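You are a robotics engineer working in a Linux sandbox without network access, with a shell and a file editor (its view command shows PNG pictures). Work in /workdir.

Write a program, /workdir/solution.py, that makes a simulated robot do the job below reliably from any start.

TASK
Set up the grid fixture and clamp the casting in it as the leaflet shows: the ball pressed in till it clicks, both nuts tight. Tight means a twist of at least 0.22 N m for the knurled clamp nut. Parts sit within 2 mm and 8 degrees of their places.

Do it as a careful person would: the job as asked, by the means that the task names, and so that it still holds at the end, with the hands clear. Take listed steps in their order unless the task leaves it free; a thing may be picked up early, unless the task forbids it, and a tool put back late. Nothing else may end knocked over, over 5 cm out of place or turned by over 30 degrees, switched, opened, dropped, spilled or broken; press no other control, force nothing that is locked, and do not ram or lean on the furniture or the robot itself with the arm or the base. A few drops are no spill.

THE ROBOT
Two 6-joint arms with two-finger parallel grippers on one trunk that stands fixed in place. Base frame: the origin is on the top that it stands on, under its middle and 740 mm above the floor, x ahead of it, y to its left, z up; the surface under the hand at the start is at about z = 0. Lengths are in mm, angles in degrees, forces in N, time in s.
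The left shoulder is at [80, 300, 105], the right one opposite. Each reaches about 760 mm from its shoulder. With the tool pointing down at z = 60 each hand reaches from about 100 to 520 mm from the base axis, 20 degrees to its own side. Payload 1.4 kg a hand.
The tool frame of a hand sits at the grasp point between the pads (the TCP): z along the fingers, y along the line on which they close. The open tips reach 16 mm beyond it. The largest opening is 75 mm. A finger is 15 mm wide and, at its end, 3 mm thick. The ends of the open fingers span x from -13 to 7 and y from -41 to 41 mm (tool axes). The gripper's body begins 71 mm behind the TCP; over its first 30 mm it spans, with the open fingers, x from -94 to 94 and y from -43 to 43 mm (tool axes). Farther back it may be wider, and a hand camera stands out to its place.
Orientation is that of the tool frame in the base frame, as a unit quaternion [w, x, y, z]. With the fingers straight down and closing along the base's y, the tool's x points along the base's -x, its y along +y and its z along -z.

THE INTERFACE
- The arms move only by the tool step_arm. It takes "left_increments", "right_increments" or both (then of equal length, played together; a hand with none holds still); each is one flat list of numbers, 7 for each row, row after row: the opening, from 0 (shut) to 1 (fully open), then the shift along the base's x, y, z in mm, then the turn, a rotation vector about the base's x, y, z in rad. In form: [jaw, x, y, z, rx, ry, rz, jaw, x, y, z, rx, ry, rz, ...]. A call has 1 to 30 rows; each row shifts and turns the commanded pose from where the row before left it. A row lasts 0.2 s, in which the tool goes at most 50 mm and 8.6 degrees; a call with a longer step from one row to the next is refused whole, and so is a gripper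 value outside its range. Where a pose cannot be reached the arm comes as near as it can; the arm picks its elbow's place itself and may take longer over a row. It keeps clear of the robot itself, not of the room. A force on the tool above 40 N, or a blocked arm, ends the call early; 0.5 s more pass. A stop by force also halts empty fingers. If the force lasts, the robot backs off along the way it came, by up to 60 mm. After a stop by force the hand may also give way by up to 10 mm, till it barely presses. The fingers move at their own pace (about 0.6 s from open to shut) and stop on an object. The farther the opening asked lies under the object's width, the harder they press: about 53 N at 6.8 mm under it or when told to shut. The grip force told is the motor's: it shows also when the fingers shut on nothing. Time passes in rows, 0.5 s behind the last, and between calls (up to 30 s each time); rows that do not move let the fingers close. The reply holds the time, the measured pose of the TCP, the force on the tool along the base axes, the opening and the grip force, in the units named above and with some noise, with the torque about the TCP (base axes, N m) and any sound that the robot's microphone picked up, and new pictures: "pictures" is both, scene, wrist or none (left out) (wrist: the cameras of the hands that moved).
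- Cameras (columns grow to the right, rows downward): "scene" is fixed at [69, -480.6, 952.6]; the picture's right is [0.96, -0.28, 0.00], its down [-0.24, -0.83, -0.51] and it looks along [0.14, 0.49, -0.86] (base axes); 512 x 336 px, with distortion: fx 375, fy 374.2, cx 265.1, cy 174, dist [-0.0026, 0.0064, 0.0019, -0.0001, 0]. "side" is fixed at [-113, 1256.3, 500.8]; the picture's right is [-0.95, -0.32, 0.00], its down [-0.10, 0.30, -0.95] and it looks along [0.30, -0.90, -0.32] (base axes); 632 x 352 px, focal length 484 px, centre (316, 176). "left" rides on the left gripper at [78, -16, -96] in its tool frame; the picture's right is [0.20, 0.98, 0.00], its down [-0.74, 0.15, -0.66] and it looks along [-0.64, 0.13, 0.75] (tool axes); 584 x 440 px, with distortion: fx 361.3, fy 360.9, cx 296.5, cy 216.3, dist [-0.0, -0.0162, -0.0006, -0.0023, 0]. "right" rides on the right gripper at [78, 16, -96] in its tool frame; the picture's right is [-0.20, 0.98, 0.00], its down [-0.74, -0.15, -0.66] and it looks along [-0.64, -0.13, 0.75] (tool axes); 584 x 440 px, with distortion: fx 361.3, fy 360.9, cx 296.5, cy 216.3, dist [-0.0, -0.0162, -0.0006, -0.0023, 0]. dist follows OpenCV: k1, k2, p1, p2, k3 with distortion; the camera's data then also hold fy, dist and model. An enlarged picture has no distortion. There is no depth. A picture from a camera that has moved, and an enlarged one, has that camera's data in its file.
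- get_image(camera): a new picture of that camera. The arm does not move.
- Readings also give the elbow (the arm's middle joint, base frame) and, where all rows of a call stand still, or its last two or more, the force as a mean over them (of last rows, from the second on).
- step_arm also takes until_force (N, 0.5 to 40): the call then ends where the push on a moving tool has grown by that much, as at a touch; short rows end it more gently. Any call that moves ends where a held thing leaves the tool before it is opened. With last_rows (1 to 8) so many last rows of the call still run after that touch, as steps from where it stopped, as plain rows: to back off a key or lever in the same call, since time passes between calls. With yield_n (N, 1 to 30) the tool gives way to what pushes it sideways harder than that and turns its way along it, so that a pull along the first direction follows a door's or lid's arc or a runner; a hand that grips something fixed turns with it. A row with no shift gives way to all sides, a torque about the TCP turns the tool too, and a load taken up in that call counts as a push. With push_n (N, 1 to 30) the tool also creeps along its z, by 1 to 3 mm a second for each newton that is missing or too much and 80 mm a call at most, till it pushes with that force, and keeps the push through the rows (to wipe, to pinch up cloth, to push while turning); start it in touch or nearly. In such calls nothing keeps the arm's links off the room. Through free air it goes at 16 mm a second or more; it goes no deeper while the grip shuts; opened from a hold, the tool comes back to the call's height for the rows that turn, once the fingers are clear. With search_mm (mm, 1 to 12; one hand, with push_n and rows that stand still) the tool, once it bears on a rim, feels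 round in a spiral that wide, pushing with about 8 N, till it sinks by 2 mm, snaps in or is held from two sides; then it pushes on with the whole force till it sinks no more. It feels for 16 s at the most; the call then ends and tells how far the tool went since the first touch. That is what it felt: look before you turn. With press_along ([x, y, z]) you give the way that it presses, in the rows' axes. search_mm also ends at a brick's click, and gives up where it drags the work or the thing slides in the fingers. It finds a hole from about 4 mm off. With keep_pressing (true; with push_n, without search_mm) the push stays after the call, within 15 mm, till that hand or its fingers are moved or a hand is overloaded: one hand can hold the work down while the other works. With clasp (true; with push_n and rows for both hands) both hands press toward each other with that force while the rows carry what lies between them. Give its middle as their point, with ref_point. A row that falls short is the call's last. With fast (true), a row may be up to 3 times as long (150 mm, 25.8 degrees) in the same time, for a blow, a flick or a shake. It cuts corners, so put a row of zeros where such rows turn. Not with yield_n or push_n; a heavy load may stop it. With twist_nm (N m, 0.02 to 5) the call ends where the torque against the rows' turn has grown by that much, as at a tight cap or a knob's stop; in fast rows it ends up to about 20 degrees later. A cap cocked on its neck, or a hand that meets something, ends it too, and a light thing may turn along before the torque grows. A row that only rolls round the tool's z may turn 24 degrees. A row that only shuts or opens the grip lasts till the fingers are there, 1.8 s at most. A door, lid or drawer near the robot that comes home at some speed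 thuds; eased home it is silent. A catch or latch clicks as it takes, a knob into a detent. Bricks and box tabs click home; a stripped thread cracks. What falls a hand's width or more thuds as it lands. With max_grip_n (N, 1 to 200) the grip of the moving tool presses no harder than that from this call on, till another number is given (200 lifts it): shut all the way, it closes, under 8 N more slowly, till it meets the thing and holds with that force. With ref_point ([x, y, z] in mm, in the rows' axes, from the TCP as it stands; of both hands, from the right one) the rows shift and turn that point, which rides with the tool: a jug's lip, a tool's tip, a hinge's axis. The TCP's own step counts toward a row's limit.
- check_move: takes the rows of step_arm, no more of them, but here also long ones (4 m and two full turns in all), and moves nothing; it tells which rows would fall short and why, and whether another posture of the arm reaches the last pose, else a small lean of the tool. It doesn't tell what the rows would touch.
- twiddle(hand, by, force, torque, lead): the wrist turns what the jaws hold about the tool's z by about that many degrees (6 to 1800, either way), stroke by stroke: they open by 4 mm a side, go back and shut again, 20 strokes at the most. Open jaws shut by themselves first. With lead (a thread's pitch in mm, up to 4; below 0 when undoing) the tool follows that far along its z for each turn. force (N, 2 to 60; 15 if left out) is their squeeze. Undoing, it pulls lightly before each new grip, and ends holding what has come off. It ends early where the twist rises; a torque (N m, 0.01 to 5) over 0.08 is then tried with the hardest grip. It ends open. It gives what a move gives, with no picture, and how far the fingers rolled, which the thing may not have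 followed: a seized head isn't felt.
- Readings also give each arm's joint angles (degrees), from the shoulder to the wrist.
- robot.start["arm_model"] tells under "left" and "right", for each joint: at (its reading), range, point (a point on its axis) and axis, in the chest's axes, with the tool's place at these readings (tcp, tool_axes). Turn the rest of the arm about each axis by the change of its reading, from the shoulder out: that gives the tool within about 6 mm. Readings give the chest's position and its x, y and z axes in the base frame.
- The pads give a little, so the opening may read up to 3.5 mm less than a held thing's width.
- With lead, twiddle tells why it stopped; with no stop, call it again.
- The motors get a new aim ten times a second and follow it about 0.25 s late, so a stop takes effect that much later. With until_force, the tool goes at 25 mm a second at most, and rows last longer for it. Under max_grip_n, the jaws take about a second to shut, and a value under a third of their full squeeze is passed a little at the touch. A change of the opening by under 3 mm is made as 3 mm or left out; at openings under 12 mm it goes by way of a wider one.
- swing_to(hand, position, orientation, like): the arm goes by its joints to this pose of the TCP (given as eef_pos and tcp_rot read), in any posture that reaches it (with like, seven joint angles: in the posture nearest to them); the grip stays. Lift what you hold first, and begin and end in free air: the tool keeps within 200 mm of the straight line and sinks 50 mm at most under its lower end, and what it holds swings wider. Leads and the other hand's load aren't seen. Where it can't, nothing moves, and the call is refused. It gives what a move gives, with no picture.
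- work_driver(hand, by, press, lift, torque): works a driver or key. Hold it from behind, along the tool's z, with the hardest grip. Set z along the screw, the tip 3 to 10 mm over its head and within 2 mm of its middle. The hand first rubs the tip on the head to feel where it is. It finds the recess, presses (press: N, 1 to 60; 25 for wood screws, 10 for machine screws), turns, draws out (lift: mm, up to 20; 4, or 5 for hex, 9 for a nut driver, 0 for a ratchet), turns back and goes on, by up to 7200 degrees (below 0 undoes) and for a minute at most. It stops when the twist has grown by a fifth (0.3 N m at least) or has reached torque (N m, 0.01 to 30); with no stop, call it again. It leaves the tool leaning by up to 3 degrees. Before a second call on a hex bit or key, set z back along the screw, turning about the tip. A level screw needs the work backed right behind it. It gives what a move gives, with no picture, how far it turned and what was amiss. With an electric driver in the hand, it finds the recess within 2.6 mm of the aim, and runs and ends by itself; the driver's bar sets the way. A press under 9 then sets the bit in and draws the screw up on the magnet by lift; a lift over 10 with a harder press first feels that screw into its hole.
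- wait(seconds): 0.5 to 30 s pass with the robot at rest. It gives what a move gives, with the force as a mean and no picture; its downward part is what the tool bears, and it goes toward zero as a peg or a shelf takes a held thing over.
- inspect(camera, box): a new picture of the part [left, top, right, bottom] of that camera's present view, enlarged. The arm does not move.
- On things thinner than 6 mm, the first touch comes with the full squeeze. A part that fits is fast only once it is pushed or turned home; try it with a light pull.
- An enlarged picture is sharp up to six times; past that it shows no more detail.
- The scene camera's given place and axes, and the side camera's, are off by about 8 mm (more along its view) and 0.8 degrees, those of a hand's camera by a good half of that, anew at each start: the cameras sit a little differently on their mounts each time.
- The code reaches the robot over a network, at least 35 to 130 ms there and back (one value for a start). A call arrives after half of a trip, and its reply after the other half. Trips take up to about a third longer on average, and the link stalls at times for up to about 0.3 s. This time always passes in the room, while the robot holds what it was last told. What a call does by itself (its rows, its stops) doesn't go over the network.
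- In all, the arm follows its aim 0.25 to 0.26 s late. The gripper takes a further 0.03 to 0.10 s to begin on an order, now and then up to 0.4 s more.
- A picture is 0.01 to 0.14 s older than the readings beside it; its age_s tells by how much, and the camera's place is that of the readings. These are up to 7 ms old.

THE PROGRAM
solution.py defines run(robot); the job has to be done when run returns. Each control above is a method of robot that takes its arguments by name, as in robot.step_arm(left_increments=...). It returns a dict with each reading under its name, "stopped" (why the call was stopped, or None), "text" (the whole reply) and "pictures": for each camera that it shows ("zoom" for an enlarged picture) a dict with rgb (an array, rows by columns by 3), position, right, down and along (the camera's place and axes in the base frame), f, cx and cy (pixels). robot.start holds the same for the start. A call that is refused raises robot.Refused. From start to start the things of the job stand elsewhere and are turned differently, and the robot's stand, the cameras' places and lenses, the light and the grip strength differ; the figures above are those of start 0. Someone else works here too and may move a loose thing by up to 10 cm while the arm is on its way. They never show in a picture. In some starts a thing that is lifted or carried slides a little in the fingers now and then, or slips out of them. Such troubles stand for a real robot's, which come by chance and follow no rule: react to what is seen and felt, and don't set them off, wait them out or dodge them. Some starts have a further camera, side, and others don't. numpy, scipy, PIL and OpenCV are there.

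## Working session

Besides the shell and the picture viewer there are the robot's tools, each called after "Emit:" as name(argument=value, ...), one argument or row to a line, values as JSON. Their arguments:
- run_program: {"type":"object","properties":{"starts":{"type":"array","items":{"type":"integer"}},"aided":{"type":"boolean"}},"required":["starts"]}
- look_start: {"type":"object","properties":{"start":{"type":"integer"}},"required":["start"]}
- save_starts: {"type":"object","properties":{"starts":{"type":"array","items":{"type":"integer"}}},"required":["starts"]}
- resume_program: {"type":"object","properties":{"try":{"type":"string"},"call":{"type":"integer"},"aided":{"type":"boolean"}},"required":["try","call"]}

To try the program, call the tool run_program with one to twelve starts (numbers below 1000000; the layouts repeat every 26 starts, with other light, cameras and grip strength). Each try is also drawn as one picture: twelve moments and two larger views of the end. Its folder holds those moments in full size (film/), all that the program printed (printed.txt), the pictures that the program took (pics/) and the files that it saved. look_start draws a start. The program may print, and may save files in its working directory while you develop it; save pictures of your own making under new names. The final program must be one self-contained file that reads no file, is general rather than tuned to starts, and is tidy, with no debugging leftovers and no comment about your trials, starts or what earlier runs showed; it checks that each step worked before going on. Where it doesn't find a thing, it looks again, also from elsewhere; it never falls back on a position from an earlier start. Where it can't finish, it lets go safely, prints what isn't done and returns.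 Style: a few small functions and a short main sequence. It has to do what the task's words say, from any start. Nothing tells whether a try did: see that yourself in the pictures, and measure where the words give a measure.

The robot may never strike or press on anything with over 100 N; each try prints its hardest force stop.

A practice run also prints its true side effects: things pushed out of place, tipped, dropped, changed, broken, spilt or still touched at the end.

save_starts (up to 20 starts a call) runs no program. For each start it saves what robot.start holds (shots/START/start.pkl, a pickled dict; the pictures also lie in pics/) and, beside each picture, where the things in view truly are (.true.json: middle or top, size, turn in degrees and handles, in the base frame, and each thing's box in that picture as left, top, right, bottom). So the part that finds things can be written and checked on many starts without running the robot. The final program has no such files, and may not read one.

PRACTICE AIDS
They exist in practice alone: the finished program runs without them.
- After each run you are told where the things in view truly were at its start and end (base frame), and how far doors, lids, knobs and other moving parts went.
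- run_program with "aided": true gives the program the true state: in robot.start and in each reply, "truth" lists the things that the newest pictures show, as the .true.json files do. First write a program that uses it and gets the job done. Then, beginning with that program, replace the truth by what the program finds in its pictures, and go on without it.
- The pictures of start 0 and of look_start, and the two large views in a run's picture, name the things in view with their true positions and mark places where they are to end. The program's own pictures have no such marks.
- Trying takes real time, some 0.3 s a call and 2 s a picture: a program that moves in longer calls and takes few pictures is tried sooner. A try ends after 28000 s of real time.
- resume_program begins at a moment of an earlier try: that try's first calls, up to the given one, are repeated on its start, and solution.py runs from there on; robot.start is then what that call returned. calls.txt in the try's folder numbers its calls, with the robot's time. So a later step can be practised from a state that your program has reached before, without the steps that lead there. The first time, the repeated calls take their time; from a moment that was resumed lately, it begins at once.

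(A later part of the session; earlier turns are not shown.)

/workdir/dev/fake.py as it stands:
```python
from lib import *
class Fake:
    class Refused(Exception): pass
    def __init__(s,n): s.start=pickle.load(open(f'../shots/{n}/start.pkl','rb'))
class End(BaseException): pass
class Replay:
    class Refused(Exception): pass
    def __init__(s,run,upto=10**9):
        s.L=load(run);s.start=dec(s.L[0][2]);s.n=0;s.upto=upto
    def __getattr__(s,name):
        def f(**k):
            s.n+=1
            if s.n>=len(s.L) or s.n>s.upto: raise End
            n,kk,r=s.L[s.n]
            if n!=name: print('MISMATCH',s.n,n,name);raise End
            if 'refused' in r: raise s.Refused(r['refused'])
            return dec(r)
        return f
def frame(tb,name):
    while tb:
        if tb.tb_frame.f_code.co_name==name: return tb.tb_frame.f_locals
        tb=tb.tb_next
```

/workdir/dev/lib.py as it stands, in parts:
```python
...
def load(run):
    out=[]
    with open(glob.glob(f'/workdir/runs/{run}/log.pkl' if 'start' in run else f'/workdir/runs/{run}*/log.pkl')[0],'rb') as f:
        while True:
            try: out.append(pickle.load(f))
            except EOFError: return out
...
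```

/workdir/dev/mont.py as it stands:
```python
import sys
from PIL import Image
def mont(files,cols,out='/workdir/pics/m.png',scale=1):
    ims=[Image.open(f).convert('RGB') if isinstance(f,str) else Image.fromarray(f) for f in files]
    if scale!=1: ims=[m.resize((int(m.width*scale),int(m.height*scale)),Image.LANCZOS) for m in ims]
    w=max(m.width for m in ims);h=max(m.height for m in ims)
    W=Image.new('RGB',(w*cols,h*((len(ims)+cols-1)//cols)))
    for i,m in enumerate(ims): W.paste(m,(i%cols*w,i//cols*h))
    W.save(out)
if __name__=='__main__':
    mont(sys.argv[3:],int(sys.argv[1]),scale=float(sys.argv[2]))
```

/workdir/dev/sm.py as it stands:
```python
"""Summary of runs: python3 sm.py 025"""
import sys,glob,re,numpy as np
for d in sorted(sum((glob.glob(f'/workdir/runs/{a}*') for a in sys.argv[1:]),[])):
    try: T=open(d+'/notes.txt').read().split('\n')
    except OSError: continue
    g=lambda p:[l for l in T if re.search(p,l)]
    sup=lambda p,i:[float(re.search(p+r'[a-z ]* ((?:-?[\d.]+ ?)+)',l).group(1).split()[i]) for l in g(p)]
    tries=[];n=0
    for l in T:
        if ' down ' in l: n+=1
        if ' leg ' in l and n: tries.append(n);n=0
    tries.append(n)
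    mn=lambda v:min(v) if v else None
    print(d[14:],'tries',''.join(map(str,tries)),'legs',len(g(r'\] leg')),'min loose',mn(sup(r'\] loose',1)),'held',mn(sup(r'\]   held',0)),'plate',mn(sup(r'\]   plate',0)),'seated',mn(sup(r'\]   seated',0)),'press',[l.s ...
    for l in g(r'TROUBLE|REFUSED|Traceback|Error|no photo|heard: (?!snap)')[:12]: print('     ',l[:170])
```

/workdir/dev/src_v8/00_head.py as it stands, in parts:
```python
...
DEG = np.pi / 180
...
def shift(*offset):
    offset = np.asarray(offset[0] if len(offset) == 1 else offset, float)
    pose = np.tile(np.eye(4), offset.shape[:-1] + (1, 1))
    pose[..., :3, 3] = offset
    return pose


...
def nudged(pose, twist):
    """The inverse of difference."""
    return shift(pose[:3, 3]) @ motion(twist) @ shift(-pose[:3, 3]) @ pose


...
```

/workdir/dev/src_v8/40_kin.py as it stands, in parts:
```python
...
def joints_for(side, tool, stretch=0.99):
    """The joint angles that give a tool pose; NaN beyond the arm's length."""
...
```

```bash
cd /workdir/dev; python3 sm.py 036; tail -60 /workdir/runs/036_start52/notes.txt | cut -c1-190
```

```text
036_start52 tries 111111110 legs 19 min loose 0.03 held 0.56 plate 0.92 seated 0.71 press ['15.0'] stock 13
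      [388 0] TROUBLE the casting is no longer where it was
      [492 920] TROUBLE the right hand has no free way
      [552 973] TROUBLE the right hand has no free way
      [656 1032] TROUBLE the right hand has no free way
      [759 1091] TROUBLE the right hand has no free way
      [862 1144] TROUBLE the right hand has no free way
      [965 1197] TROUBLE the right hand has no free way
      [1069 1261] TROUBLE the right hand has no free way
      [1171 1318] TROUBLE the right hand has no free way
      [1274 1372] TROUBLE the right hand has no free way
036_start54 tries 1111111111111 legs 15 min loose 0.03 held 0.57 plate 0.78 seated 0.58 press ['15.0'] stock 13
      [396 0] TROUBLE the casting is no longer where it was
036_start56 tries 1111111111111 legs 13 min loose 0.63 held 0.5 plate 0.85 seated 0.73 press ['15.0'] stock 13
036_start57 tries 1211111111111 legs 15 min loose 0.12 held 0.51 plate 0.99 seated 0.74 press ['15.0'] stock 13
      [203 0] TROUBLE the rest pad is no longer where it was
036_start58 tries 1111111111111 legs 15 min loose 0.61 held 0.49 plate 0.95 seated 0.66 press ['12.5'] stock 13
      [409 844] TROUBLE the right arm: stopped in row 6 (right hand): the held thing left the tool; the commanded pose is now the measured one
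036_start60 tries 11210 legs 14 min loose 0.77 held 0.78 plate 1.0 seated 0.82 press [] stock 13
      [266 546] TROUBLE the right arm: stopped in row 4 (right hand): the held thing left the tool; the commanded pose is now the measured one
      [287 0] TROUBLE the right hand has no free way
      [295 0] TROUBLE the right hand has no free way
      [305 0] TROUBLE the right hand has no free way
      [311 0] TROUBLE the right hand has no free way
      [317 0] TROUBLE the right hand has no free way
      [326 0] TROUBLE the right hand has no free way
      [333 0] TROUBLE the right hand has no free way
      [341 0] TROUBLE the right hand has no free way
      [347 0] TROUBLE the right hand has no free way
036_start61 tries 1111211111111 legs 14 min loose 0.7 held 0.6 plate 0.97 seated 0.68 press ['15.0'] stock 13
036_start63 tries 1212111111111 legs 19 min loose 0.03 held 0.54 plate 0.98 seated 0.73 press ['12.5'] stock 13
      [183 0] TROUBLE the rest pad is no longer where it was
036_start64 tries 1111111311111 legs 15 min loose 0.6 held 0.64 plate 0.97 seated 0.61 press ['15.0'] stock 13
      [302 657] TROUBLE the heel post has slipped out
036_start65 tries 1111111111111 legs 13 min loose 0.53 held 0.46 plate 0.92 seated 0.66 press ['15.0'] stock 13
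036_start67 tries 1111121111111 legs 14 min loose 0.61 held 0.53 plate 0.98 seated 0.7 press ['15.0'] stock 12
036_start68 tries 1111131111111 legs 13 min loose 0.54 held 0.62 plate 0.9 seated 0.65 press ['15.0'] stock 13
[1211 0]   > check_move None ['right hand would fall short: row 18, 19, 20, 21, 22, 23, 24, 25, 26, 27, 28, 29, 30 (row 18: joint 4 at its end (1 is at the shoulder); short by 8.0 mm and 6.0
[1212 0]   > check_move None ["right hand would fall short: row 19, 20, 21, 22, 23, 28, 29, 30 (row 19: the arm can't take that pose from this posture; short by 20.0 mm and 12.0 degrees; no 
[1213 0]   > check_move None ["right hand would fall short: row 17, 18, 19, 20, 21, 22, 23, 24, 25, 26, 27, 28, 29, 30 (row 17: the arm can't take that pose from this posture; short by 9.0 m
[1214 0]   > check_move None ['right hand would fall short: row 17, 18, 19, 20, 21, 22, 23, 24, 25, 26, 27, 28, 29, 30 (row 17: joint 4 at its end (1 is at the shoulder); short by 10.0 mm an
[1215 0]   > check_move None ['right hand would fall short: row 30 (row 30: joint 4 at its end (1 is at the shoulder); short by 19.0 mm and 2.0 degrees; no clear posture reaches the last pos
[1216 0]   > check_move None ['right hand would fall short: row 24, 25, 26, 27, 28, 29, 30 (row 24: joint 4 at its end (1 is at the shoulder); short by 10.0 mm and 1.0 degrees; no clear post
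[1217 0]   > check_move None ['right hand would fall short: row 18, 19, 20, 21, 22, 23, 24, 25, 26, 27, 28, 29, 30 (row 18: joint 4 at its end (1 is at the shoulder); short by 4.0 mm and 3.0
[1218 0]   > check_move None ['right hand would fall short: row 20, 21, 22, 23, 24, 25, 26, 27, 28, 29, 30 (row 20: joint 4 at its end (1 is at the shoulder); short by 11.0 mm and 6.0 degree
[1219 0]   > check_move None ["right hand would fall short: row 19, 20, 21, 22, 23, 24, 30 (row 19: the arm can't take that pose from this posture; short by 10.0 mm and 6.0 degrees; no clear
[1220 0]   > check_move None ['right hand would fall short: row 17, 18, 19, 20, 21, 22, 23, 24, 25, 26, 30 (row 17: the arm is stretched; short by 10.0 mm and 6.0 degrees; no clear posture r
[1221 0]   > check_move None ['right hand would fall short: row 29, 30 (row 29: joint 4 at its end (1 is at the shoulder); short by 14.0 mm and 1.0 degrees; no clear posture reaches the last
[1222 0]   > check_move None ["right hand would fall short: row 19, 20, 21, 22, 23, 30 (row 19: the arm can't take that pose from this posture; short by 5.0 mm and 3.0 degrees; no clear post
[1223 0]   > check_move None ['right hand would fall short: row 30 (row 30: joint 4 at its end (1 is at the shoulder); short by 28.0 mm and 3.0 degrees; no clear posture reaches the last pos
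[1224 0]   > check_move None ['right hand would fall short: row 30 (row 30: joint 4 at its end (1 is at the shoulder); short by 12.0 mm and 1.0 degrees; no clear posture reaches the last pos
[1225 0]   > check_move None ['right hand would fall short: row 27, 28, 29, 30 (row 27: joint 4 at its end (1 is at the shoulder); short by 7.0 mm and 1.0 degrees; no clear posture reaches t
[1226 0]   > check_move None ['right hand would fall short: row 20, 21, 22, 23, 24, 25, 26, 27, 28, 29, 30 (row 20: joint 4 at its end (1 is at the shoulder); short by 5.0 mm and 3.0 degrees
[1227 0]   > check_move None ['right hand would fall short: row 29, 30 (row 29: joint 4 at its end (1 is at the shoulder); short by 16.0 mm and 2.0 degrees; no clear posture reaches the last
[1228 0]   > check_move None ['right hand would fall short: row 27, 28, 29, 30 (row 27: joint 4 at its end (1 is at the shoulder); short by 21.0 mm and 3.0 degrees; no clear posture reaches 
[1229 0]   > check_move None ["right hand would fall short: row 15, 16, 17, 18, 19, 20, 21, 22, 23, 24, 25, 26, 27, 28, 29, 30 (row 15: the arm can't take that pose from this posture; short 
[1230 0]   > check_move None ['right hand would fall short: row 30 (row 30: joint 4 at its end (1 is at the shoulder); short by 23.0 mm and 1.0 degrees; no clear posture reaches the last pos
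[1231 0]   > check_move None ['right hand would fall short: row 17, 18, 19, 20, 21, 22, 23, 24, 25, 26, 27, 28, 29, 30 (row 17: joint 4 at its end (1 is at the shoulder); short by 7.0 mm and
[1232 0]   > check_move None ['right hand would fall short: row 17, 18, 19, 20, 21, 22, 23, 24, 25, 26, 27, 28, 29, 30 (row 17: joint 4 at its end (1 is at the shoulder); short by 3.0 mm and
[1233 0]   > check_move None ["right hand would fall short: row 16, 17, 18, 19, 20, 21, 22, 23, 24, 25, 26, 27, 28, 29, 30 (row 16: the arm can't take that pose from this posture; short by 9
[1234 0]   > check_move None ['right hand would fall short: row 30 (row 30: joint 4 at its end (1 is at the shoulder); short by 23.0 mm and 3.0 degrees; no clear posture reaches the last pos
[1235 0]   > check_move None ['right hand would fall short: row 17, 18, 19, 20, 21, 22, 23, 24, 25, 26, 27, 28, 29, 30 (row 17: joint 4 at its end (1 is at the shoulder); short by 3.0 mm and
[1236 0]   > check_move None ['right hand would fall short: row 18, 19, 20, 21, 22, 23, 24, 25, 26, 27, 28, 29, 30 (row 18: joint 4 at its end (1 is at the shoulder); short by 4.0 mm and 3.0
[1237 0]   > check_move None ['right hand would fall short: row 30 (row 30: joint 4 at its end (1 is at the shoulder); short by 21.0 mm and 2.0 degrees; no clear posture reaches the last pos
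[1238 0]   > check_move None ['right hand would fall short: row 30 (row 30: joint 4 at its end (1 is at the shoulder); short by 18.0 mm and 1.0 degrees; no clear posture reaches the last pos
[1239 0]   > check_move None ['right hand would fall short: row 29, 30 (row 29: joint 4 at its end (1 is at the shoulder); short by 12.0 mm and 1.0 degrees; no clear posture reaches the last
[1240 0]   > check_move None ["right hand would fall short: row 19, 20, 28, 29, 30 (row 19: the arm can't take that pose from this posture; short by 5.0 mm and 3.0 degrees; no clear posture 
[1241 0]   > check_move None ['right hand would fall short: row 30 (row 30: joint 4 at its end (1 is at the shoulder); short by 4.0 mm and 3.0 degrees; no clear posture reaches the last pose
[1242 0]   > check_move None ['right hand would fall short: row 30 (row 30: joint 4 at its end (1 is at the shoulder); short by 12.0 mm and 2.0 degrees; no clear posture reaches the last pos
[1243 0]   > check_move None ['right hand would fall short: row 27, 28, 29, 30 (row 27: joint 4 at its end (1 is at the shoulder); short by 10.0 mm and 2.0 degrees; no clear posture reaches 
[1244 0]   > check_move None ["right hand would fall short: row 18, 19, 20, 21, 22, 23, 24, 30 (row 18: the arm can't take that pose from this posture; short by 6.0 mm and 3.0 degrees; no cl
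[1245 0]   > check_move None ['right hand would fall short: row 30 (row 30: joint 4 at its end (1 is at the shoulder); short by 10.0 mm and 1.0 degrees; no clear posture reaches the last pos
[1246 0]   > check_move None ['right hand would fall short: row 26, 27, 28, 29, 30 (row 26: joint 4 at its end (1 is at the shoulder); short by 35.0 mm and 6.0 degrees; no clear posture reac
[1247 0]   > check_move None ['right hand would fall short: row 15, 16, 17, 18, 19, 20, 21, 22, 23, 24, 25, 26, 27, 28, 29, 30 (row 15: joint 4 at its end (1 is at the shoulder); short by 4.
[1248 0]   > check_move None ['right hand would fall short: row 29, 30 (row 29: joint 4 at its end (1 is at the shoulder); short by 14.0 mm and 1.0 degrees; no clear posture reaches the last
[1249 0]   > check_move None ['right hand would fall short: row 17, 18, 19, 20, 21, 22, 23, 24, 25, 26, 27, 28, 29, 30 (row 17: joint 4 at its end (1 is at the shoulder); short by 9.0 mm and
[1250 0]   > check_move None ['right hand would fall short: row 16, 17, 18, 19, 20, 21, 22, 23, 24, 25, 26, 27, 28, 29, 30 (row 16: joint 4 at its end (1 is at the shoulder); short by 6.0 mm
[1251 0]   > check_move None ['right hand would fall short: row 27, 28, 29, 30 (row 27: joint 4 at its end (1 is at the shoulder); short by 11.0 mm and 2.0 degrees; no clear posture reaches 
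[1252 0]   > check_move None ['right hand would fall short: row 30 (row 30: joint 4 at its end (1 is at the shoulder); short by 25.0 mm and 1.0 degrees; no clear posture reaches the last pos
[1253 0]   > check_move None ['right hand would fall short: row 17, 18, 19, 20, 21, 22, 23, 24, 25, 26, 27, 28, 29, 30 (row 17: joint 4 at its end (1 is at the shoulder); short by 13.0 mm an
[1254 0]   > check_move None ['right hand would fall short: row 29, 30 (row 29: joint 4 at its end (1 is at the shoulder); short by 10.0 mm and 2.0 degrees; no clear posture reaches the last
[1255 0]   > check_move None ['right hand would fall short: row 16, 17, 18, 19, 20, 21, 22, 23, 24, 25, 26, 27, 28, 29, 30 (row 16: joint 4 at its end (1 is at the shoulder); short by 19.0 m
[1256 0]   > check_move None ['right hand would fall short: row 25, 26, 27, 28, 29, 30 (row 25: joint 4 at its end (1 is at the shoulder); short by 11.0 mm and 2.0 degrees; no clear posture 
[1257 0]   > check_move None ['right hand would fall short: row 15, 16, 17, 18, 19, 20, 21, 22, 23, 24, 25, 26, 27, 28, 29, 30 (row 15: joint 4 at its end (1 is at the shoulder); short by 5.
[1258 0]   > check_move None ['right hand would fall short: row 19, 20, 21, 22, 23, 24, 25, 26, 27, 28, 29, 30 (row 19: joint 4 at its end (1 is at the shoulder); short by 16.0 mm and 9.0 de
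[1259 0]   > check_move None ['right hand would fall short: row 30 (row 30: joint 4 at its end (1 is at the shoulder); short by 20.0 mm and 1.0 degrees; no clear posture reaches the last pos
[1260 0]   > check_move None ['right hand would fall short: row 27, 28, 29, 30 (row 27: joint 4 at its end (1 is at the shoulder); short by 30.0 mm and 3.0 degrees; no clear posture reaches 
[1261 0]   > check_move None ["right hand would fall short: row 16, 17, 18, 19, 20, 21, 22, 23, 24, 25, 26, 27, 28, 29, 30 (row 16: the arm can't take that pose from this posture; short by 1
[1262 0]   > check_move None ["right hand would fall short: row 17, 18, 19, 20, 21, 22, 23, 24, 25, 26, 27, 28, 29, 30 (row 17: the arm can't take that pose from this posture; short by 14.0 
[1263 0]   > check_move None ['right hand would fall short: row 18, 19, 20, 21, 22, 23, 24, 25, 26, 27, 28, 29, 30 (row 18: joint 4 at its end (1 is at the shoulder); short by 7.0 mm and 6.0
[1264 0]   > check_move None ['right hand would fall short: row 27, 28, 29, 30 (row 27: joint 4 at its end (1 is at the shoulder); short by 18.0 mm and 2.0 degrees; no clear posture reaches 
[1265 0]   > check_move None ['right hand would fall short: row 17, 18, 19, 20, 21, 22, 23, 24, 25, 26, 27, 28, 29, 30 (row 17: joint 4 at its end (1 is at the shoulder); short by 8.0 mm and
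[1266 0]   > check_move None ["right hand would fall short: row 15, 16, 17, 18, 19, 20, 21, 22, 23, 24, 25, 26, 27, 28, 29, 30 (row 15: the arm can't take that pose from this posture; short 
[1268 0]   > check_move None ['every row is in reach']
[1271 0]   held 0.56 389 [ 1.68 -0.45 -2.69 -1.47 -0.99 -0.16]
[1274 1372] TROUBLE the right hand has no free way
[1275 0]   > check_move None ['every row is in reach']
```

```bash
cd /workdir/dev; tail -70 /workdir/runs/036_start60/notes.txt | cut -c1-190
```

```text
[293 0]   > check_move None ["right hand would fall short: row 19, 20, 21, 22, 23, 24, 25, 26, 27, 28 (row 19: the arm would meet the robot's body; short by 27.0 mm and 26.0 degrees; another
[294 0]   > check_move None ["right hand would fall short: row 19, 20, 21, 22, 23 (row 19: the arm would meet the robot's body; short by 8.0 mm and 5.0 degrees; another posture of the arm re
[295 0]   > check_move None ['every row is in reach']
[295 0] TROUBLE the right hand has no free way
[296 0]   > check_move None ['every row is in reach']
[296 0] leg locating pin 94.0 right from [  26.19 -105.63    8.91] 0 tilt 35 to [ 459.75 -133.67   22.  ] 1 tilt 55 span 18
[297 0]   > check_move None ["right hand would fall short: row 25, 26, 27, 28, 29, 30 (row 25: the arm would meet the robot's body; short by 11.0 mm and 5.0 degrees; another posture of the a
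[298 0]   > check_move None ["right hand would fall short: row 19, 20, 21, 22, 23, 24, 25, 26, 27, 28, 29, 30 (row 19: the arm would meet the robot's body; short by 47.0 mm and 20.0 degrees;
[299 0]   > check_move None ["right hand would fall short: row 19, 20, 21, 22, 23, 24, 25, 26, 27, 28, 29, 30 (row 19: the arm would meet the robot's body; short by 42.0 mm and 18.0 degrees;
[300 0]   > check_move None ['every row is in reach']
[301 0]   > check_move None ["right hand would fall short: row 19, 20, 21, 22, 23, 24, 25, 26, 27, 28, 29, 30 (row 19: the arm would meet the robot's body; short by 15.0 mm and 10.0 degrees;
[302 0]   > check_move None ["right hand would fall short: row 18, 19, 20, 21, 22, 23, 24, 25, 26, 27, 28, 29, 30 (row 18: the arm would meet the robot's body; short by 17.0 mm and 12.0 degr
[303 0]   > check_move None ["right hand would fall short: row 18, 19, 20, 21, 22, 23, 24, 25, 26, 27, 28, 29, 30 (row 18: the arm would meet the robot's body; short by 12.0 mm and 11.0 degr
[304 0]   > check_move None ['every row is in reach']
[305 0]   > check_move None ["right hand would fall short: row 19, 20, 21, 22, 23, 24, 25, 26, 27, 28, 29, 30 (row 19: the arm would meet the robot's body; short by 15.0 mm and 15.0 degrees;
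[305 0] TROUBLE the right hand has no free way
[306 0]   > check_move None ['every row is in reach']
[306 0] leg locating pin 102.0 right from [  26.19 -105.63    8.91] 0 tilt 35 to [ 459.75 -133.67   22.  ] 1 tilt 55 span 18
[307 0]   > check_move None ["right hand would fall short: row 25, 26, 27, 28, 29, 30 (row 25: the arm would meet the robot's body; short by 11.0 mm and 5.0 degrees; another posture of the a
[308 0]   > check_move None ["right hand would fall short: row 19, 20, 21, 22, 23, 24, 25, 26, 27, 28, 29, 30 (row 19: the arm would meet the robot's body; short by 47.0 mm and 20.0 degrees;
[309 0]   > check_move None ["right hand would fall short: row 19, 20, 21, 22, 23, 24, 25, 26, 27, 28, 29, 30 (row 19: the arm would meet the robot's body; short by 42.0 mm and 18.0 degrees;
[310 0]   > check_move None ['every row is in reach']
[311 0]   > check_move None ['every row is in reach']
[311 0] TROUBLE the right hand has no free way
[312 0]   > check_move None ['every row is in reach']
[312 0] leg locating pin 99.0 right from [  26.19 -105.63    8.91] 0 tilt 35 to [ 459.75 -133.67   22.  ] 1 tilt 55 span 18
[313 0]   > check_move None ["right hand would fall short: row 25, 26, 27, 28, 29, 30 (row 25: the arm would meet the robot's body; short by 11.0 mm and 5.0 degrees; another posture of the a
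[314 0]   > check_move None ["right hand would fall short: row 19, 20, 21, 22, 23, 24, 25, 26, 27, 28, 29, 30 (row 19: the arm would meet the robot's body; short by 47.0 mm and 20.0 degrees;
[315 0]   > check_move None ["right hand would fall short: row 19, 20, 21, 22, 23, 24, 25, 26, 27, 28, 29, 30 (row 19: the arm would meet the robot's body; short by 42.0 mm and 18.0 degrees;
[316 0]   > check_move None ['every row is in reach']
[317 0]   > check_move None ['every row is in reach']
[317 0] TROUBLE the right hand has no free way
[318 0]   > check_move None ['every row is in reach']
[318 0] leg locating pin 101.0 right from [  26.19 -105.63    8.91] 0 tilt 35 to [ 459.75 -133.67   22.  ] 1 tilt 55 span 18
[319 0]   > check_move None ["right hand would fall short: row 25, 26, 27, 28, 29, 30 (row 25: the arm would meet the robot's body; short by 11.0 mm and 5.0 degrees; another posture of the a
[320 0]   > check_move None ["right hand would fall short: row 19, 20, 21, 22, 23, 24, 25, 26, 27, 28, 29, 30 (row 19: the arm would meet the robot's body; short by 47.0 mm and 20.0 degrees;
[321 0]   > check_move None ["right hand would fall short: row 19, 20, 21, 22, 23, 24, 25, 26, 27, 28, 29, 30 (row 19: the arm would meet the robot's body; short by 42.0 mm and 18.0 degrees;
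[322 0]   > check_move None ['every row is in reach']
[323 0]   > check_move None ["right hand would fall short: row 19, 20, 21, 22, 23, 24, 25, 26, 27, 28, 29, 30 (row 19: the arm would meet the robot's body; short by 17.0 mm and 25.0 degrees;
[324 0]   > check_move None ["right hand would fall short: row 20, 21 (row 20: the arm would meet the robot's body; short by 21.0 mm and 19.0 degrees; another posture of the arm reaches the 
[325 0]   > check_move None ["right hand would fall short: row 20, 21, 22, 23 (row 20: the arm would meet the robot's body; short by 25.0 mm and 25.0 degrees; another posture of the arm reac
[326 0]   > check_move None ['every row is in reach']
[326 0] TROUBLE the right hand has no free way
[327 0]   > check_move None ['every row is in reach']
[327 0] leg locating pin 113.0 right from [  26.19 -105.63    8.91] 0 tilt 37 to [ 459.75 -133.67   22.  ] 1 tilt 55 span 18
[328 0]   > check_move None ["right hand would fall short: row 25, 26, 27, 28, 29, 30 (row 25: the arm would meet the robot's body; short by 18.0 mm and 8.0 degrees; another posture of the a
[329 0]   > check_move None ["right hand would fall short: row 19, 20, 21, 22, 23, 24, 25, 26, 27, 28, 29, 30 (row 19: the arm would meet the robot's body; short by 52.0 mm and 22.0 degrees;
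[330 0]   > check_move None ["right hand would fall short: row 19, 20, 21, 22, 23, 24, 25, 26, 27, 28, 29, 30 (row 19: the arm would meet the robot's body; short by 43.0 mm and 18.0 degrees;
[331 0]   > check_move None ['every row is in reach']
[332 0]   > check_move None ['every row is in reach']
[333 0]   > check_move None ["right hand would fall short: row 19, 20, 21, 22, 23, 24, 25, 26, 27, 28 (row 19: the arm would meet the robot's body; short by 10.0 mm and 9.0 degrees; another 
[333 0] TROUBLE the right hand has no free way
[334 0]   > check_move None ['every row is in reach']
[334 0] leg locating pin 95.0 right from [  26.19 -105.63    8.91] 0 tilt 35 to [ 459.75 -133.67   22.  ] 1 tilt 55 span 18
[335 0]   > check_move None ["right hand would fall short: row 25, 26, 27, 28, 29, 30 (row 25: the arm would meet the robot's body; short by 11.0 mm and 5.0 degrees; another posture of the a
[336 0]   > check_move None ["right hand would fall short: row 19, 20, 21, 22, 23, 24, 25, 26, 27, 28, 29, 30 (row 19: the arm would meet the robot's body; short by 47.0 mm and 20.0 degrees;
[337 0]   > check_move None ["right hand would fall short: row 19, 20, 21, 22, 23, 24, 25, 26, 27, 28, 29, 30 (row 19: the arm would meet the robot's body; short by 42.0 mm and 18.0 degrees;
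[338 0]   > check_move None ['every row is in reach']
[339 0]   > check_move None ['every row is in reach']
[340 0]   > check_move None ['every row is in reach']
[341 0]   > check_move None ['every row is in reach']
[341 0] TROUBLE the right hand has no free way
[342 0]   > check_move None ['every row is in reach']
[342 0] leg locating pin 101.0 right from [  26.19 -105.63    8.91] 0 tilt 35 to [ 459.75 -133.67   22.  ] 1 tilt 55 span 18
[343 0]   > check_move None ["right hand would fall short: row 25, 26, 27, 28, 29, 30 (row 25: the arm would meet the robot's body; short by 11.0 mm and 5.0 degrees; another posture of the a
[344 0]   > check_move None ["right hand would fall short: row 19, 20, 21, 22, 23, 24, 25, 26, 27, 28, 29, 30 (row 19: the arm would meet the robot's body; short by 47.0 mm and 20.0 degrees;
[345 0]   > check_move None ["right hand would fall short: row 19, 20, 21, 22, 23, 24, 25, 26, 27, 28, 29, 30 (row 19: the arm would meet the robot's body; short by 42.0 mm and 18.0 degrees;
[346 0]   > check_move None ['every row is in reach']
[347 0]   > check_move None ['every row is in reach']
[347 0] TROUBLE the right hand has no free way
```

```bash
cd /workdir/dev; grep -v check_move /workdir/runs/036_start52/notes.txt | awk -F'[][ ]' '$2>=375 && $2<=560' | cut -c1-220; grep check_move /workdir/runs/036_start52/notes.txt | awk -F'[][ ]' '$2>=395 && $2<=412' | cut -c1-420
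```

```text
[375 833]   press 0.0 [ 1.44  1.18  1.92  0.54 -0.42  0.12] [-0.7 -1.2  1.3] 5.1
[376 835]   press 2.5 [ 1.69  1.21  1.51  0.41 -0.44  0.12] [-0.4  0.2  3.2] 5.1
[377 837]   press 5.0 [ 1.51  1.91  0.8   0.41 -0.43  0.15] [-0.6 -0.4  7.2] 5.3
[378 838]   press 7.5 [ 1.42  2.07  0.58  0.52 -0.62  0.16] [ 1.8  1.5 10. ] 5.3
[379 840]   press 10.0 [ 1.98  1.71  0.68  0.58 -0.54  0.12] [ 0.4 -0.1 11.1] 5.3
[380 842]   press 12.5 [ 2.46  1.75  0.33  0.56 -0.39 -0.06] [ 0.7  1.3 13.2] 5.3
[381 843]   > step_arm None ['heard: snap']
[381 843]   press 15.0 [ 2.29  0.72 -0.83  0.1  -0.51 -0.14] [ 0.4  1.  15.2] 5.3
[382 847] leg casting 29.0 right from [ 504.48 -163.35   16.35] 1 tilt 15 to [360.46  71.03  36.  ] 1 tilt 15 span 44
[388 0] loose casting 0 0.03 [   8.04    5.48    0.02   -0.01   -0.   -177.78]
[388 0] TROUBLE the casting is no longer where it was
[388 0] leg casting 40.0 right from [ 524.27 -101.98   15.49] 1 tilt 35 to [360.46  71.03  36.  ] 1 tilt 35 span 44
[394 0] loose casting 0 0.64 [ 1.56 -1.03 -0.4   0.04 -0.   -1.22]
[395 878]   at grip 62 [-0.02  0.43  1.55  0.07 -0.02  0.03] [1.1 0.8 0.2]
[489 0]   held 0.61 438 [ 1.14 -0.51 -1.99 -1.63 -0.98 -0.09]
[492 920] TROUBLE the right hand has no free way
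[492 920] leg casting 44.0 right from [ 525.84 -103.02   15.1 ] 1 tilt 25 to [360.46  71.03  36.  ] 1 tilt 25 span 44
[497 0] loose casting 0.71 0.71 [ 3.32  2.58  1.07 -0.06 -0.01 -0.26]
[498 937]   at grip 62 [ 0.48  0.08 -3.6  -0.08  0.27  0.  ] [3.1 1.8 0.3]
[549 0]   held 0.92 551 [-1.04 -0.45  0.77 -0.62  0.74 -0.67]
[552 973] TROUBLE the right hand has no free way
[552 973] leg casting 47.0 right from [ 529.15 -100.42   16.17] 1 tilt 25 to [360.46  71.03  36.  ] 1 tilt 25 span 44
[557 0] loose casting 0.68 0.67 [-1.45 -1.03 -0.56 -0.   -0.   -0.09]
[558 986]   at grip 62 [ 1.4  -0.77  7.67  0.6  -0.79 -0.27] [-2.9 -1.1 -1.3]
[400 0]   > check_move None ['right hand would fall short: row 24, 28 (row 24: joint 4 at its end (1 is at the shoulder); short by 8.0 mm and 6.0 degrees; no clear posture reaches the last pose from here; it does with the tool turned by [6.0, -10.0, -9.0] degrees about the base axes)']
[401 0]   > check_move None ['right hand would fall short: row 18, 19, 20, 21, 22, 23, 24, 25, 26, 27, 28, 29, 30 (row 18: joint 4 at its end (1 is at the shoulder); short by 12.0 mm and 9.0 degrees; no clear posture reaches the last pose from here; it does with the tool turned by [6.0, -10.0, -9.0] degrees about the base axes)']
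[402 0]   > check_move None ['right hand would fall short: row 18, 19, 20, 21, 22, 23, 24, 25, 26, 27, 28, 29, 30 (row 18: joint 4 at its end (1 is at the shoulder); short by 20.0 mm and 15.0 degrees; no clear posture reaches the last pose from here; it does with the tool turned by [6.0, -10.0, -9.0] degrees about the base axes)']
[403 0]   > check_move None ['right hand would fall short: row 17, 18, 19, 20, 21, 22, 23, 24, 25, 26, 27, 28, 29, 30 (row 17: joint 4 at its end (1 is at the shoulder); short by 4.0 mm and 3.0 degrees; no clear posture reaches the last pose from here; it does with the tool turned by [6.0, -10.0, -9.0] degrees about the base axes)']
[404 0]   > check_move None ['right hand would fall short: row 17, 18, 19, 20, 21, 22, 23, 24, 25, 26, 27, 28, 29, 30 (row 17: joint 4 at its end (1 is at the shoulder); short by 7.0 mm and 6.0 degrees; no clear posture reaches the last pose from here; it does with the tool turned by [6.0, -10.0, -9.0] degrees about the base axes)']
[405 0]   > check_move None ['right hand would fall short: row 16, 17, 18, 19, 20, 21, 22, 23, 24, 25, 26, 27, 28, 29, 30 (row 16: joint 4 at its end (1 is at the shoulder); short by 7.0 mm and 6.0 degrees; no clear posture reaches the last pose from here; it does with the tool turned by [6.0, -10.0, -9.0] degrees about the base axes)']
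[406 0]   > check_move None ['right hand would fall short: row 26, 27, 28, 29, 30 (row 26: joint 4 at its end (1 is at the shoulder); short by 5.0 mm and 3.0 degrees; no clear posture reaches the last pose from here; it does with the tool turned by [6.0, -10.0, -9.0] degrees about the base axes)']
[407 0]   > check_move None ['right hand would fall short: row 17, 18, 19, 20, 21, 22, 23, 24, 25, 26, 27, 28, 29, 30 (row 17: joint 4 at its end (1 is at the shoulder); short by 7.0 mm and 6.0 degrees; no clear posture reaches the last pose from here; it does with the tool turned by [6.0, -10.0, -9.0] degrees about the base axes)']
[408 0]   > check_move None ['right hand would fall short: row 23, 24, 25, 26, 27, 28, 29, 30 (row 23: joint 4 at its end (1 is at the shoulder); short by 12.0 mm and 1.0 degrees; no clear posture reaches the last pose from here; it does with the tool turned by [6.0, -10.0, -9.0] degrees about the base axes)']
[409 0]   > check_move None ['right hand would fall short: row 20, 21, 22, 23, 24, 25, 26, 27, 28, 29, 30 (row 20: joint 4 at its end (1 is at the shoulder); short by 6.0 mm and 3.0 degrees; no clear posture reaches the last pose from here; it does with the tool turned by [6.0, -10.0, -9.0] degrees about the base axes)']
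[410 0]   > check_move None ['right hand would fall short: row 19, 20, 21, 22, 23, 24, 25, 26, 27, 28, 29, 30 (row 19: joint 4 at its end (1 is at the shoulder); short by 5.0 mm and 3.0 degrees; no clear posture reaches the last pose from here; it does with the tool turned by [6.0, -10.0, -9.0] degrees about the base axes)']
[411 0]   > check_move None ['right hand would fall short: row 19, 20, 21, 22, 23, 24, 25, 26, 27, 28, 29, 30 (row 19: joint 4 at its end (1 is at the shoulder); short by 14.0 mm and 9.0 degrees; no clear posture reaches the last pose from here; it does with the tool turned by [6.0, -10.0, -9.0] degrees about the base axes)']
[412 0]   > check_move None ['right hand would fall short: row 18, 19, 20, 21, 22, 23, 24, 25, 26, 27, 28, 29, 30 (row 18: joint 4 at its end (1 is at the shoulder); short by 12.0 mm and 9.0 degrees; no clear posture reaches the last pose from here; it does with the tool turned by [6.0, -10.0, -9.0] degrees about the base axes)']
```

```bash
cd /workdir/dev; awk -F'[][ ]' '$2>=150 && $2<=292' /workdir/runs/036_start60/notes.txt | grep -E "leg|TROUBLE|held|loose|seated|sweep" | cut -c1-220; awk -F'[][ ]' '$2>=276 && $2<=287' /workdir/runs/036_start60/notes.txt | cut -c1-400; cat rec.py
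```

```text
[152 0] loose rest pad 0.94 0.91 [-0.97 -0.02  1.28  0.01  0.    0.  ]
[159 0]   held 0.9 256 [-0.18 -0.43  0.08 -0.16  0.18  0.1 ]
[167 0]   seated rest pad 0.85 253 [-0.03 -0.25  0.74 -0.1   0.07 -0.  ] [0.85 0.85 0.85 0.29]
[167 0] leg rest pad 19.0 left from [401.6   90.91  20.95] 1 tilt 20 to [375.04 -90.97  22.  ] 1 tilt 20 span 22
[177 0] loose rest pad 0.68 0.85 [ 0.27  1.57 -0.22  0.01 -0.01  0.  ]
[185 0]   held 0.78 224 [ 0.06  0.29 -0.16 -0.11  0.57  0.02]
[195 0]   seated rest pad 0.93 133 [-0.03 -0.19  0.12 -0.66  0.41  0.  ] [0.93 0.93 0.92 0.16]
[195 0] leg rest pad 21.0 right from [269.66  97.74  21.02] 1 tilt 25 to [ 459.61 -176.1    22.  ] 1 tilt 25 span 22
[206 0] loose rest pad 0.82 0.88 [-1.55  0.76  1.66  0.02  0.    0.  ]
[213 0]   held 0.88 276 [-0.7  -0.46  0.46  0.09 -0.07  0.08]
[224 0]   seated rest pad 0.9 227 [ 0.13  0.16  0.23  0.11  0.23 -0.  ] [0.9  0.9  0.4  0.28]
[224 0] leg locating pin 20.0 left from [388.16 175.48  20.26] 1 tilt 25 to [417.47 -91.11  22.  ] 1 tilt 25 span 18
[233 0] loose locating pin 0.84 0.87 [ 0.63 -0.01 -0.03  0.01 -0.01 -0.  ]
[240 0]   held 0.84 292 [ 0.64  0.12 -1.6   0.48  0.04 -0.22]
[250 0]   seated locating pin 0.82 224 [-0.6  -0.65  0.63 -0.45  0.43 -0.  ] [0.82 0.82 0.27 0.26]
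[257 0] leg locating pin 23.0 right from [ 43.99 -98.8   20.99] 1 tilt 35 to [ 459.75 -133.67   22.  ] 1 tilt 35 span 18
[262 0] loose locating pin 0.89 0.77 [ 0.03  0.27  0.42 -0.01  0.01  0.  ]
[266 546]   > step_arm stopped in row 4 (right hand): the held thing left the tool; the commanded pose is now the measured one ['stopped in row 4 (right hand): the held thing left the tool; the commanded pose is now the 
[266 546] TROUBLE the right arm: stopped in row 4 (right hand): the held thing left the tool; the commanded pose is now the measured one
[279 0] leg locating pin 93.0 right from [  26.19 -105.63    8.91] 0 tilt 35 to [ 459.75 -133.67   22.  ] 1 tilt 55 span 18
[287 0] TROUBLE the right hand has no free way
[288 0] leg locating pin 93.0 right from [  26.19 -105.63    8.91] 0 tilt 35 to [ 459.75 -133.67   22.  ] 1 tilt 55 span 18
[276 0]   > check_move None ['every row is in reach']
[277 0]   > check_move None ['every row is in reach']
[279 0]   > check_move None ['every row is in reach']
[279 0] leg locating pin 93.0 right from [  26.19 -105.63    8.91] 0 tilt 35 to [ 459.75 -133.67   22.  ] 1 tilt 55 span 18
[280 0]   > check_move None ["right hand would fall short: row 25, 26, 27, 28, 29, 30 (row 25: the arm would meet the robot's body; short by 11.0 mm and 5.0 degrees; another posture of the arm reaches the last pose)"]
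[281 0]   > check_move None ["right hand would fall short: row 19, 20, 21, 22, 23, 24, 25, 26, 27, 28, 29, 30 (row 19: the arm would meet the robot's body; short by 47.0 mm and 20.0 degrees; another posture of the arm reaches the last pose)"]
[282 0]   > check_move None ["right hand would fall short: row 19, 20, 21, 22, 23, 24, 25, 26, 27, 28, 29, 30 (row 19: the arm would meet the robot's body; short by 42.0 mm and 18.0 degrees; another posture of the arm reaches the last pose)"]
[283 0]   > check_move None ['every row is in reach']
[284 0]   > check_move None ['every row is in reach']
[285 0]   > check_move None ['every row is in reach']
[286 0]   > check_move None ['every row is in reach']
[287 0]   > check_move None ['every row is in reach']
[287 0] TROUBLE the right hand has no free way

# ---- development recorder
import pickle as _pk, time as _tm, traceback as _tb
np.set_printoptions(precision=2,suppress=True,linewidth=200)
RESUME=None
def _dec(r): return {**r,'pictures':{c:{**p,'rgb':cv2.imdecode(p['rgb'],1)} for c,p in r.get('pictures',{}).items()}}
class Rec:
    def __init__(s,robot):
        s._r=robot;s.old=[]
        if RESUME:
            f=open(RESUME[0],'rb');s.old=[_pk.load(f) for _ in range(RESUME[1]+1)];robot.start=_dec(s.old[0][2])
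        s.Refused=robot.Refused;s.start=robot.start;s.f=open('log.pkl','wb');s.n=0;s.txt=open('notes.txt','w');s.put('start',{},robot.start)
    def put(s,name,k,r):
        r=dict(r);r['pictures']={c:{**p,'rgb':cv2.imencode('.png',p['rgb'],[cv2.IMWRITE_PNG_COMPRESSION,1])[1]} for c,p in (r.get('pictures') or {}).items()}
        _pk.dump((name,k,r),s.f);s.f.flush();s.last=r
    def __getattr__(s,name):
        def f(**k):
            s.n+=1
            try:
                if s.n<len(s.old):
                    assert s.old[s.n][0]==name,(s.n,name,s.old[s.n][0])
                    if 'refused' in s.old[s.n][2]: raise s.Refused(s.old[s.n][2]['refused'])
                    r=_dec(s.old[s.n][2])
                else: r=getattr(s._r,name)(**k)
            except s.Refused as e:
                s.put(name,k,{'refused':str(e)});note('REFUSED',name,e);raise
            s.put(name,k,r)
            x=[l for l in r['text'].split('\n') if not l.startswith(('left_','right_','time','chest','left joints','right joints'))]
            if name not in('inspect','get_image') and (x or r.get('stopped')): note('  >',name,r.get('stopped'),x)
            return r
        return f
REC=None
def note(*a):
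    if REC is None: print(*a);return
    print(f"[{REC.n} {REC.last.get('time_s',0):.0f}]",*a,file=REC.txt,flush=True)
def tw(a,b): return difference(a,b)*[1,1,1,1/DEG,1/DEG,1/DEG]
_run=run
def run(robot):
    global REC
    REC=Rec(robot);t=_tm.time();c=_tm.process_time()
    try: _run(REC)
    except Exception: note(_tb.format_exc());print(_tb.format_exc()[-600:])
    print('calls',REC.n,'real',round(_tm.time()-t),'cpu',round(_tm.process_time()-c))
```

```bash
cd /workdir/dev; cat lib.py | head -30; cat t78.py; cat t39.py; cat grab.py
```

```text
import glob,os,pickle,sys
_d=os.path.dirname(os.path.abspath(__file__))
for _f in sorted(glob.glob(_d+'/'+os.environ.get('SRC','src')+'/*.py')):
    exec(compile(open(_f).read(),_f,'exec'))
from mont import mont
np.set_printoptions(precision=2,suppress=True,linewidth=170)
def draw(pic,shape,pose,im=None,s=1,col=(255,0,255)):
    if im is None: im=cv2.resize(np.clip(255*(pic.rgb/255)**.75,0,255).astype(np.uint8),None,fx=s,fy=s,interpolation=cv2.INTER_CUBIC)
    b=inv(pose)
    P,_,_,pa=shape.edge_points(apply(b,pic.eye),[x.moved(b) for x in pic.screens],max(.5,4/s/pic.scale(pose[:3,3])))
    for u,p in zip((pic.project(apply(pose,P))+.5)*s-.5,pa):
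        if np.abs(u).max()<5000: cv2.circle(im,(int(round(u[0])),int(round(u[1]))),1 if s>1 else 0,(0,255,255) if p=='steel' else col,-1)
    return im
def crop(im,u,r):
    return cv2.getRectSubPix(im,(2*r,2*r),(float(round(u[0]))+.5,float(round(u[1]))+.5))
def note(*a): print(*a)
def tw(a,b): return difference(a,b)*[1,1,1,1/DEG,1/DEG,1/DEG]
def load(run):
    out=[]
    with open(glob.glob(f'/workdir/runs/{run}/log.pkl' if 'start' in run else f'/workdir/runs/{run}*/log.pkl')[0],'rb') as f:
        while True:
            try: out.append(pickle.load(f))
            except EOFError: return out
def dec(r):
    return {**r,'pictures':{c:{**p,'rgb':cv2.imdecode(p['rgb'],1)} for c,p in r.get('pictures',{}).items()}}
def gam(m,g=.75): return np.clip(255*(np.clip(m,0,255)/255)**g,0,255).astype(np.uint8)
exec(open('t72.py').read().split('bad=[];')[0].replace("o=pickle.load(open('selfc.pkl','rb'))",""))
import re
def pose(side,r):
    n='left' if side>0 else 'right'
    p=shift(np.array(r[n+'_eef_pos'],float));p[:3,:3]=Rotation.from_quat(np.roll(r[n+'_tcp_rot'],-1)).as_matrix()
    return p
L=load(sys.argv[1]);a,b=int(sys.argv[2]),int(sys.argv[3])
cmd={s:pose(s,L[0][2]) for s in (1,-1)}
for i,(name,k,r) in enumerate(L[:b+1]):
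    if name=='step_arm' and 'refused' not in r:
        side=1 if 'left_increments' in k else -1
        rows=np.reshape(k['left_increments' if side>0 else 'right_increments'],(-1,7))
        P=[];p=cmd[side]
        for w in rows: p=nudged(p,w[1:]);P.append(p)
        P=np.array(P);bad='out of reach' in r['text'] or r.get('stopped')
        cmd[side]=pose(side,r) if bad else P[-1]
        if i>=a:
            g,q,_=G(side,P[-1:],75*rows[0,0]);g2,q2,_=G(side,pose(side,r)[None],75*rows[0,0])
            if g.min()<35: print(i,side,len(rows),'cmd',P[-1][:3,3].round(),(q[0]/DEG).round(),g[0].round().astype(int)[:6],'at',pose(side,r)[:3,3].round(),(q2[0]/DEG).round(),g2[0].round().astype(int)[:6],'BAD' if bad else '')
from d17 import *
def world(n):
    cell,_=get(n)
    cell.floors,cell.furniture,ps=pickle.load(open(f'w_{n}.pkl','rb'))
    cell.parts=[Part(KINDS[k],p,s) for k,p,s in ps]
    for a in cell.arms: a.aim=a.rest
    return cell
if __name__=='__main__':
  for n in map(int,sys.argv[1:]):
    cell=world(n);print('== start',n)
    for kind in KINDS:
        while cell.free_places(kind):
            t=time.time()
            try: leg=choose_leg(cell,kind,0)
            except Trouble as e: print('TROUBLE',e);break
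            leg.part.pose=leg.target;leg.part.place=leg.place
            if time.time()-t>2: print('   took',round(time.time()-t,1))
"""Replays a run and pickles the cell with the wide pictures taken between two calls: SRC=.. grab.py RUN from to"""
from fake import *
import lib,copy
name,a,b=sys.argv[1],int(sys.argv[2]),int(sys.argv[3])
lib.note=lambda *a:None
R=Replay(name,b);pics=[];O=lib.Cell.take_stock;C=[]
def ts(s,p):
    C[:]=[s]
    if R.n>=a: pics.append((R.n,p))
    return O(s,p)
lib.Cell.take_stock=ts
try: lib.run(R)
except End: pass
c=C[0]
pickle.dump(dict(values=c.calibration.values,floors=c.floors,furniture=c.furniture,pics=pics,start=R.start,
  parts=[(KINDS.index(p.kind),p.pose,p.support,[i for i,x in enumerate(p.kind.places) if x is p.place],p.done) for p in c.parts]),open(f'g_{name}.pkl','wb'))
```

```bash
cd /workdir/dev; export OMP_NUM_THREADS=1 OPENBLAS_NUM_THREADS=1; cat fake.py; cat > t80.py <<'E'
from lib import *
def pose(side,r):
    n='left' if side>0 else 'right'
    p=shift(np.array(r[n+'_eef_pos'],float));p[:3,:3]=Rotation.from_quat(np.roll(r[n+'_tcp_rot'],-1)).as_matrix()
    return p
L=load(sys.argv[1]);a,b=int(sys.argv[2]),int(sys.argv[3])
cmd={s:pose(s,L[0][2]) for s in (1,-1)}
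for i,(name,k,r) in enumerate(L[:b+1]):
    if name in('step_arm','check_move') and 'refused' not in r:
        side=1 if 'left_increments' in k else -1
        rows=np.reshape(k['left_increments' if side>0 else 'right_increments'],(-1,7))
        P=[];p=cmd[side]
        for w in rows: p=nudged(p,w[1:]);P.append(p)
        P=np.array(P);bad='out of reach' in r['text'] or r.get('stopped')
        if name=='step_arm': cmd[side]=pose(side,r) if bad else P[-1]
        if i>=a:
            print(i,name,side,len(rows),'cmd',P[-1][:3,3].round(),(joints_for(side,P[-1],1.0)/DEG).round(),*(('at',pose(side,r)[:3,3].round(),(joints_for(side,pose(side,r),1.0)/DEG).round()) if name=='step_arm' else (r['text'][:130],)),'BAD' if bad else '')
E
python3 t80.py 036_start52 386 404; python3 t80.py 036_start52 484 503
```

```text
from lib import *
class Fake:
    class Refused(Exception): pass
    def __init__(s,n): s.start=pickle.load(open(f'../shots/{n}/start.pkl','rb'))
class End(BaseException): pass
class Replay:
    class Refused(Exception): pass
    def __init__(s,run,upto=10**9):
        s.L=load(run);s.start=dec(s.L[0][2]);s.n=0;s.upto=upto
    def __getattr__(s,name):
        def f(**k):
            s.n+=1
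            if s.n>=len(s.L) or s.n>s.upto: raise End
            n,kk,r=s.L[s.n]
            if n!=name: print('MISMATCH',s.n,n,name);raise End
            if 'refused' in r: raise s.Refused(r['refused'])
            return dec(r)
        return f
def frame(tb,name):
    while tb:
        if tb.tb_frame.f_code.co_name==name: return tb.tb_frame.f_locals
        tb=tb.tb_next
386 step_arm -1 21 cmd [ 496. -168.   70.] [  28.   42.   64.   77.   15. -102.] at [ 495. -167.   68.] [  28.   42.   64.   77.   15. -102.] 
389 check_move -1 30 cmd [ 507. -112.   69.] [30. 48. 50. 73. 33. 63.] every row is in reach 
390 check_move -1 30 cmd [ 507. -112.   69.] [30. 48. 50. 73. 33. 63.] every row is in reach 
391 step_arm -1 28 cmd [ 507. -112.   69.] [30. 48. 50. 73. 33. 63.] at [ 507. -113.   78.] [29. 47. 51. 73. 32. 63.] 
392 step_arm -1 21 cmd [ 507. -112.   69.] [30. 48. 50. 73. 33. 63.] at [ 507. -112.   68.] [30. 48. 51. 73. 33. 63.] 
395 step_arm -1 18 cmd [ 507. -112.   25.] [30. 48. 60. 64. 33. 64.] at [ 507. -112.   26.] [30. 48. 60. 64. 33. 64.] 
396 step_arm -1 4 cmd [ 507. -112.   25.] [30. 48. 60. 64. 33. 64.] at [ 507. -111.   26.] [30. 48. 60. 64. 33. 64.] 
397 step_arm -1 4 cmd [ 507. -112.   67.] [30. 48. 50. 73. 33. 64.] at [ 500. -114.   51.] [30. 49. 52. 73. 32. 64.] 
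398 step_arm -1 21 cmd [ 507. -112.   67.] [30. 48. 50. 73. 33. 64.] at [ 499. -111.   43.] [30. 50. 52. 73. 32. 64.] 
399 step_arm -1 23 cmd [ 516. -113.   91.] [30. 47. 48. 73. 35. 64.] at [ 506. -112.   62.] [30. 49. 50. 74. 33. 64.] 
400 check_move -1 30 cmd [371.  54. 128.] [ 40.  59.  17. 103. -38. -82.] right hand would fall short: row 24, 28 (row 24: joint 4 at its end (1 is at the shoulder); short by 8.0 mm and 6.0 degrees; no cl 
401 check_move -1 30 cmd [371.  54. 128.] [ 40.  59.  17. 103. -38. -82.] right hand would fall short: row 18, 19, 20, 21, 22, 23, 24, 25, 26, 27, 28, 29, 30 (row 18: joint 4 at its end (1 is at the shoul 
402 check_move -1 30 cmd [371.  54. 128.] [ 40.  59.  17. 103. -38. -82.] right hand would fall short: row 18, 19, 20, 21, 22, 23, 24, 25, 26, 27, 28, 29, 30 (row 18: joint 4 at its end (1 is at the shoul 
403 check_move -1 30 cmd [371.  54. 128.] [ 40.  59.  17. 103. -38. -82.] right hand would fall short: row 17, 18, 19, 20, 21, 22, 23, 24, 25, 26, 27, 28, 29, 30 (row 17: joint 4 at its end (1 is at the s 
404 check_move -1 30 cmd [371.  54. 128.] [ 40.  59.  17. 103. -38. -82.] right hand would fall short: row 17, 18, 19, 20, 21, 22, 23, 24, 25, 26, 27, 28, 29, 30 (row 17: joint 4 at its end (1 is at the s 
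484 check_move -1 30 cmd [371.  54. 128.] [ 40.  59.  17. 103. -38. -82.] right hand would fall short: row 29, 30 (row 29: joint 4 at its end (1 is at the shoulder); short by 31.0 mm and 8.0 degrees; no c 
485 step_arm -1 11 cmd [ 516. -113.  127.] [30. 51. 32. 86. 35. 64.] at [ 509. -112.  103.] [30. 53. 33. 86. 33. 64.] 
486 check_move -1 30 cmd [ 517. -113.   95.] [30. 46. 49. 73. 35. 64.] every row is in reach 
487 step_arm -1 2 cmd [ 517. -113.   95.] [30. 46. 49. 73. 35. 64.] at [ 505. -113.   71.] [30. 46. 53. 72. 33. 64.] 
488 step_arm -1 23 cmd [ 517. -113.   78.] [30. 45. 54. 68. 35. 64.] at [ 506. -114.   55.] [30. 47. 56. 69. 33. 64.] 
490 step_arm -1 16 cmd [ 520. -111.   46.] [29. 49. 54. 67. 35. 65.] at [ 512. -111.   27.] [29. 51. 55. 67. 33. 65.] 
491 step_arm -1 4 cmd [ 520. -111.   46.] [29. 49. 54. 67. 35. 65.] at [ 515. -112.   32.] [29. 51. 54. 68. 34. 65.] 
492 step_arm -1 12 cmd [ 526. -111.   97.] [29. 51. 40. 78. 36. 66.] at [ 524. -111.   92.] [29. 51. 41. 77. 36. 66.] 
493 check_move -1 30 cmd [ 519. -107.   73.] [ 36.  58.  38.  88.  25. -96.] every row is in reach 
494 step_arm -1 25 cmd [ 519. -107.   73.] [ 36.  58.  38.  88.  25. -96.] at [ 522. -109.   80.] [ 35.  58.  37.  88.  25. -96.] 
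495 step_arm -1 21 cmd [ 519. -107.   73.] [ 36.  58.  38.  88.  25. -96.] at [ 520. -106.   75.] [ 36.  58.  37.  88.  25. -96.] 
498 step_arm -1 19 cmd [ 520. -105.   27.] [ 36.  58.  49.  77.  25. -96.] at [ 521. -104.   24.] [ 36.  58.  48.  77.  25. -96.] 
499 step_arm -1 4 cmd [ 520. -105.   27.] [ 36.  58.  49.  77.  25. -96.] at [ 521. -105.   25.] [ 36.  59.  48.  77.  25. -96.] 
500 step_arm -1 4 cmd [ 521. -105.   69.] [ 36.  59.  38.  87.  25. -96.] at [ 514. -104.   43.] [ 36.  60.  39.  87.  23. -96.] 
501 step_arm -1 21 cmd [ 521. -105.   69.] [ 36.  59.  38.  87.  25. -96.] at [ 514. -100.   44.] [ 36.  61.  38.  87.  22. -96.] 
502 step_arm -1 23 cmd [ 528. -109.   95.] [ 36.  57.  36.  87.  28. -96.] at [ 522. -105.   66.] [ 36.  60.  36.  88.  25. -96.] 
503 check_move -1 30 cmd [358.  51. 128.] [ 35.  37.  64.  78. -28. 102.] right hand would fall short: row 3, 5, 7, 9, 10, 11, 12, 13, 14, 15, 16, 17, 18, 19, 20, 21, 22, 23, 24, 25, 26, 27, 28, 29, 30 (r 
```

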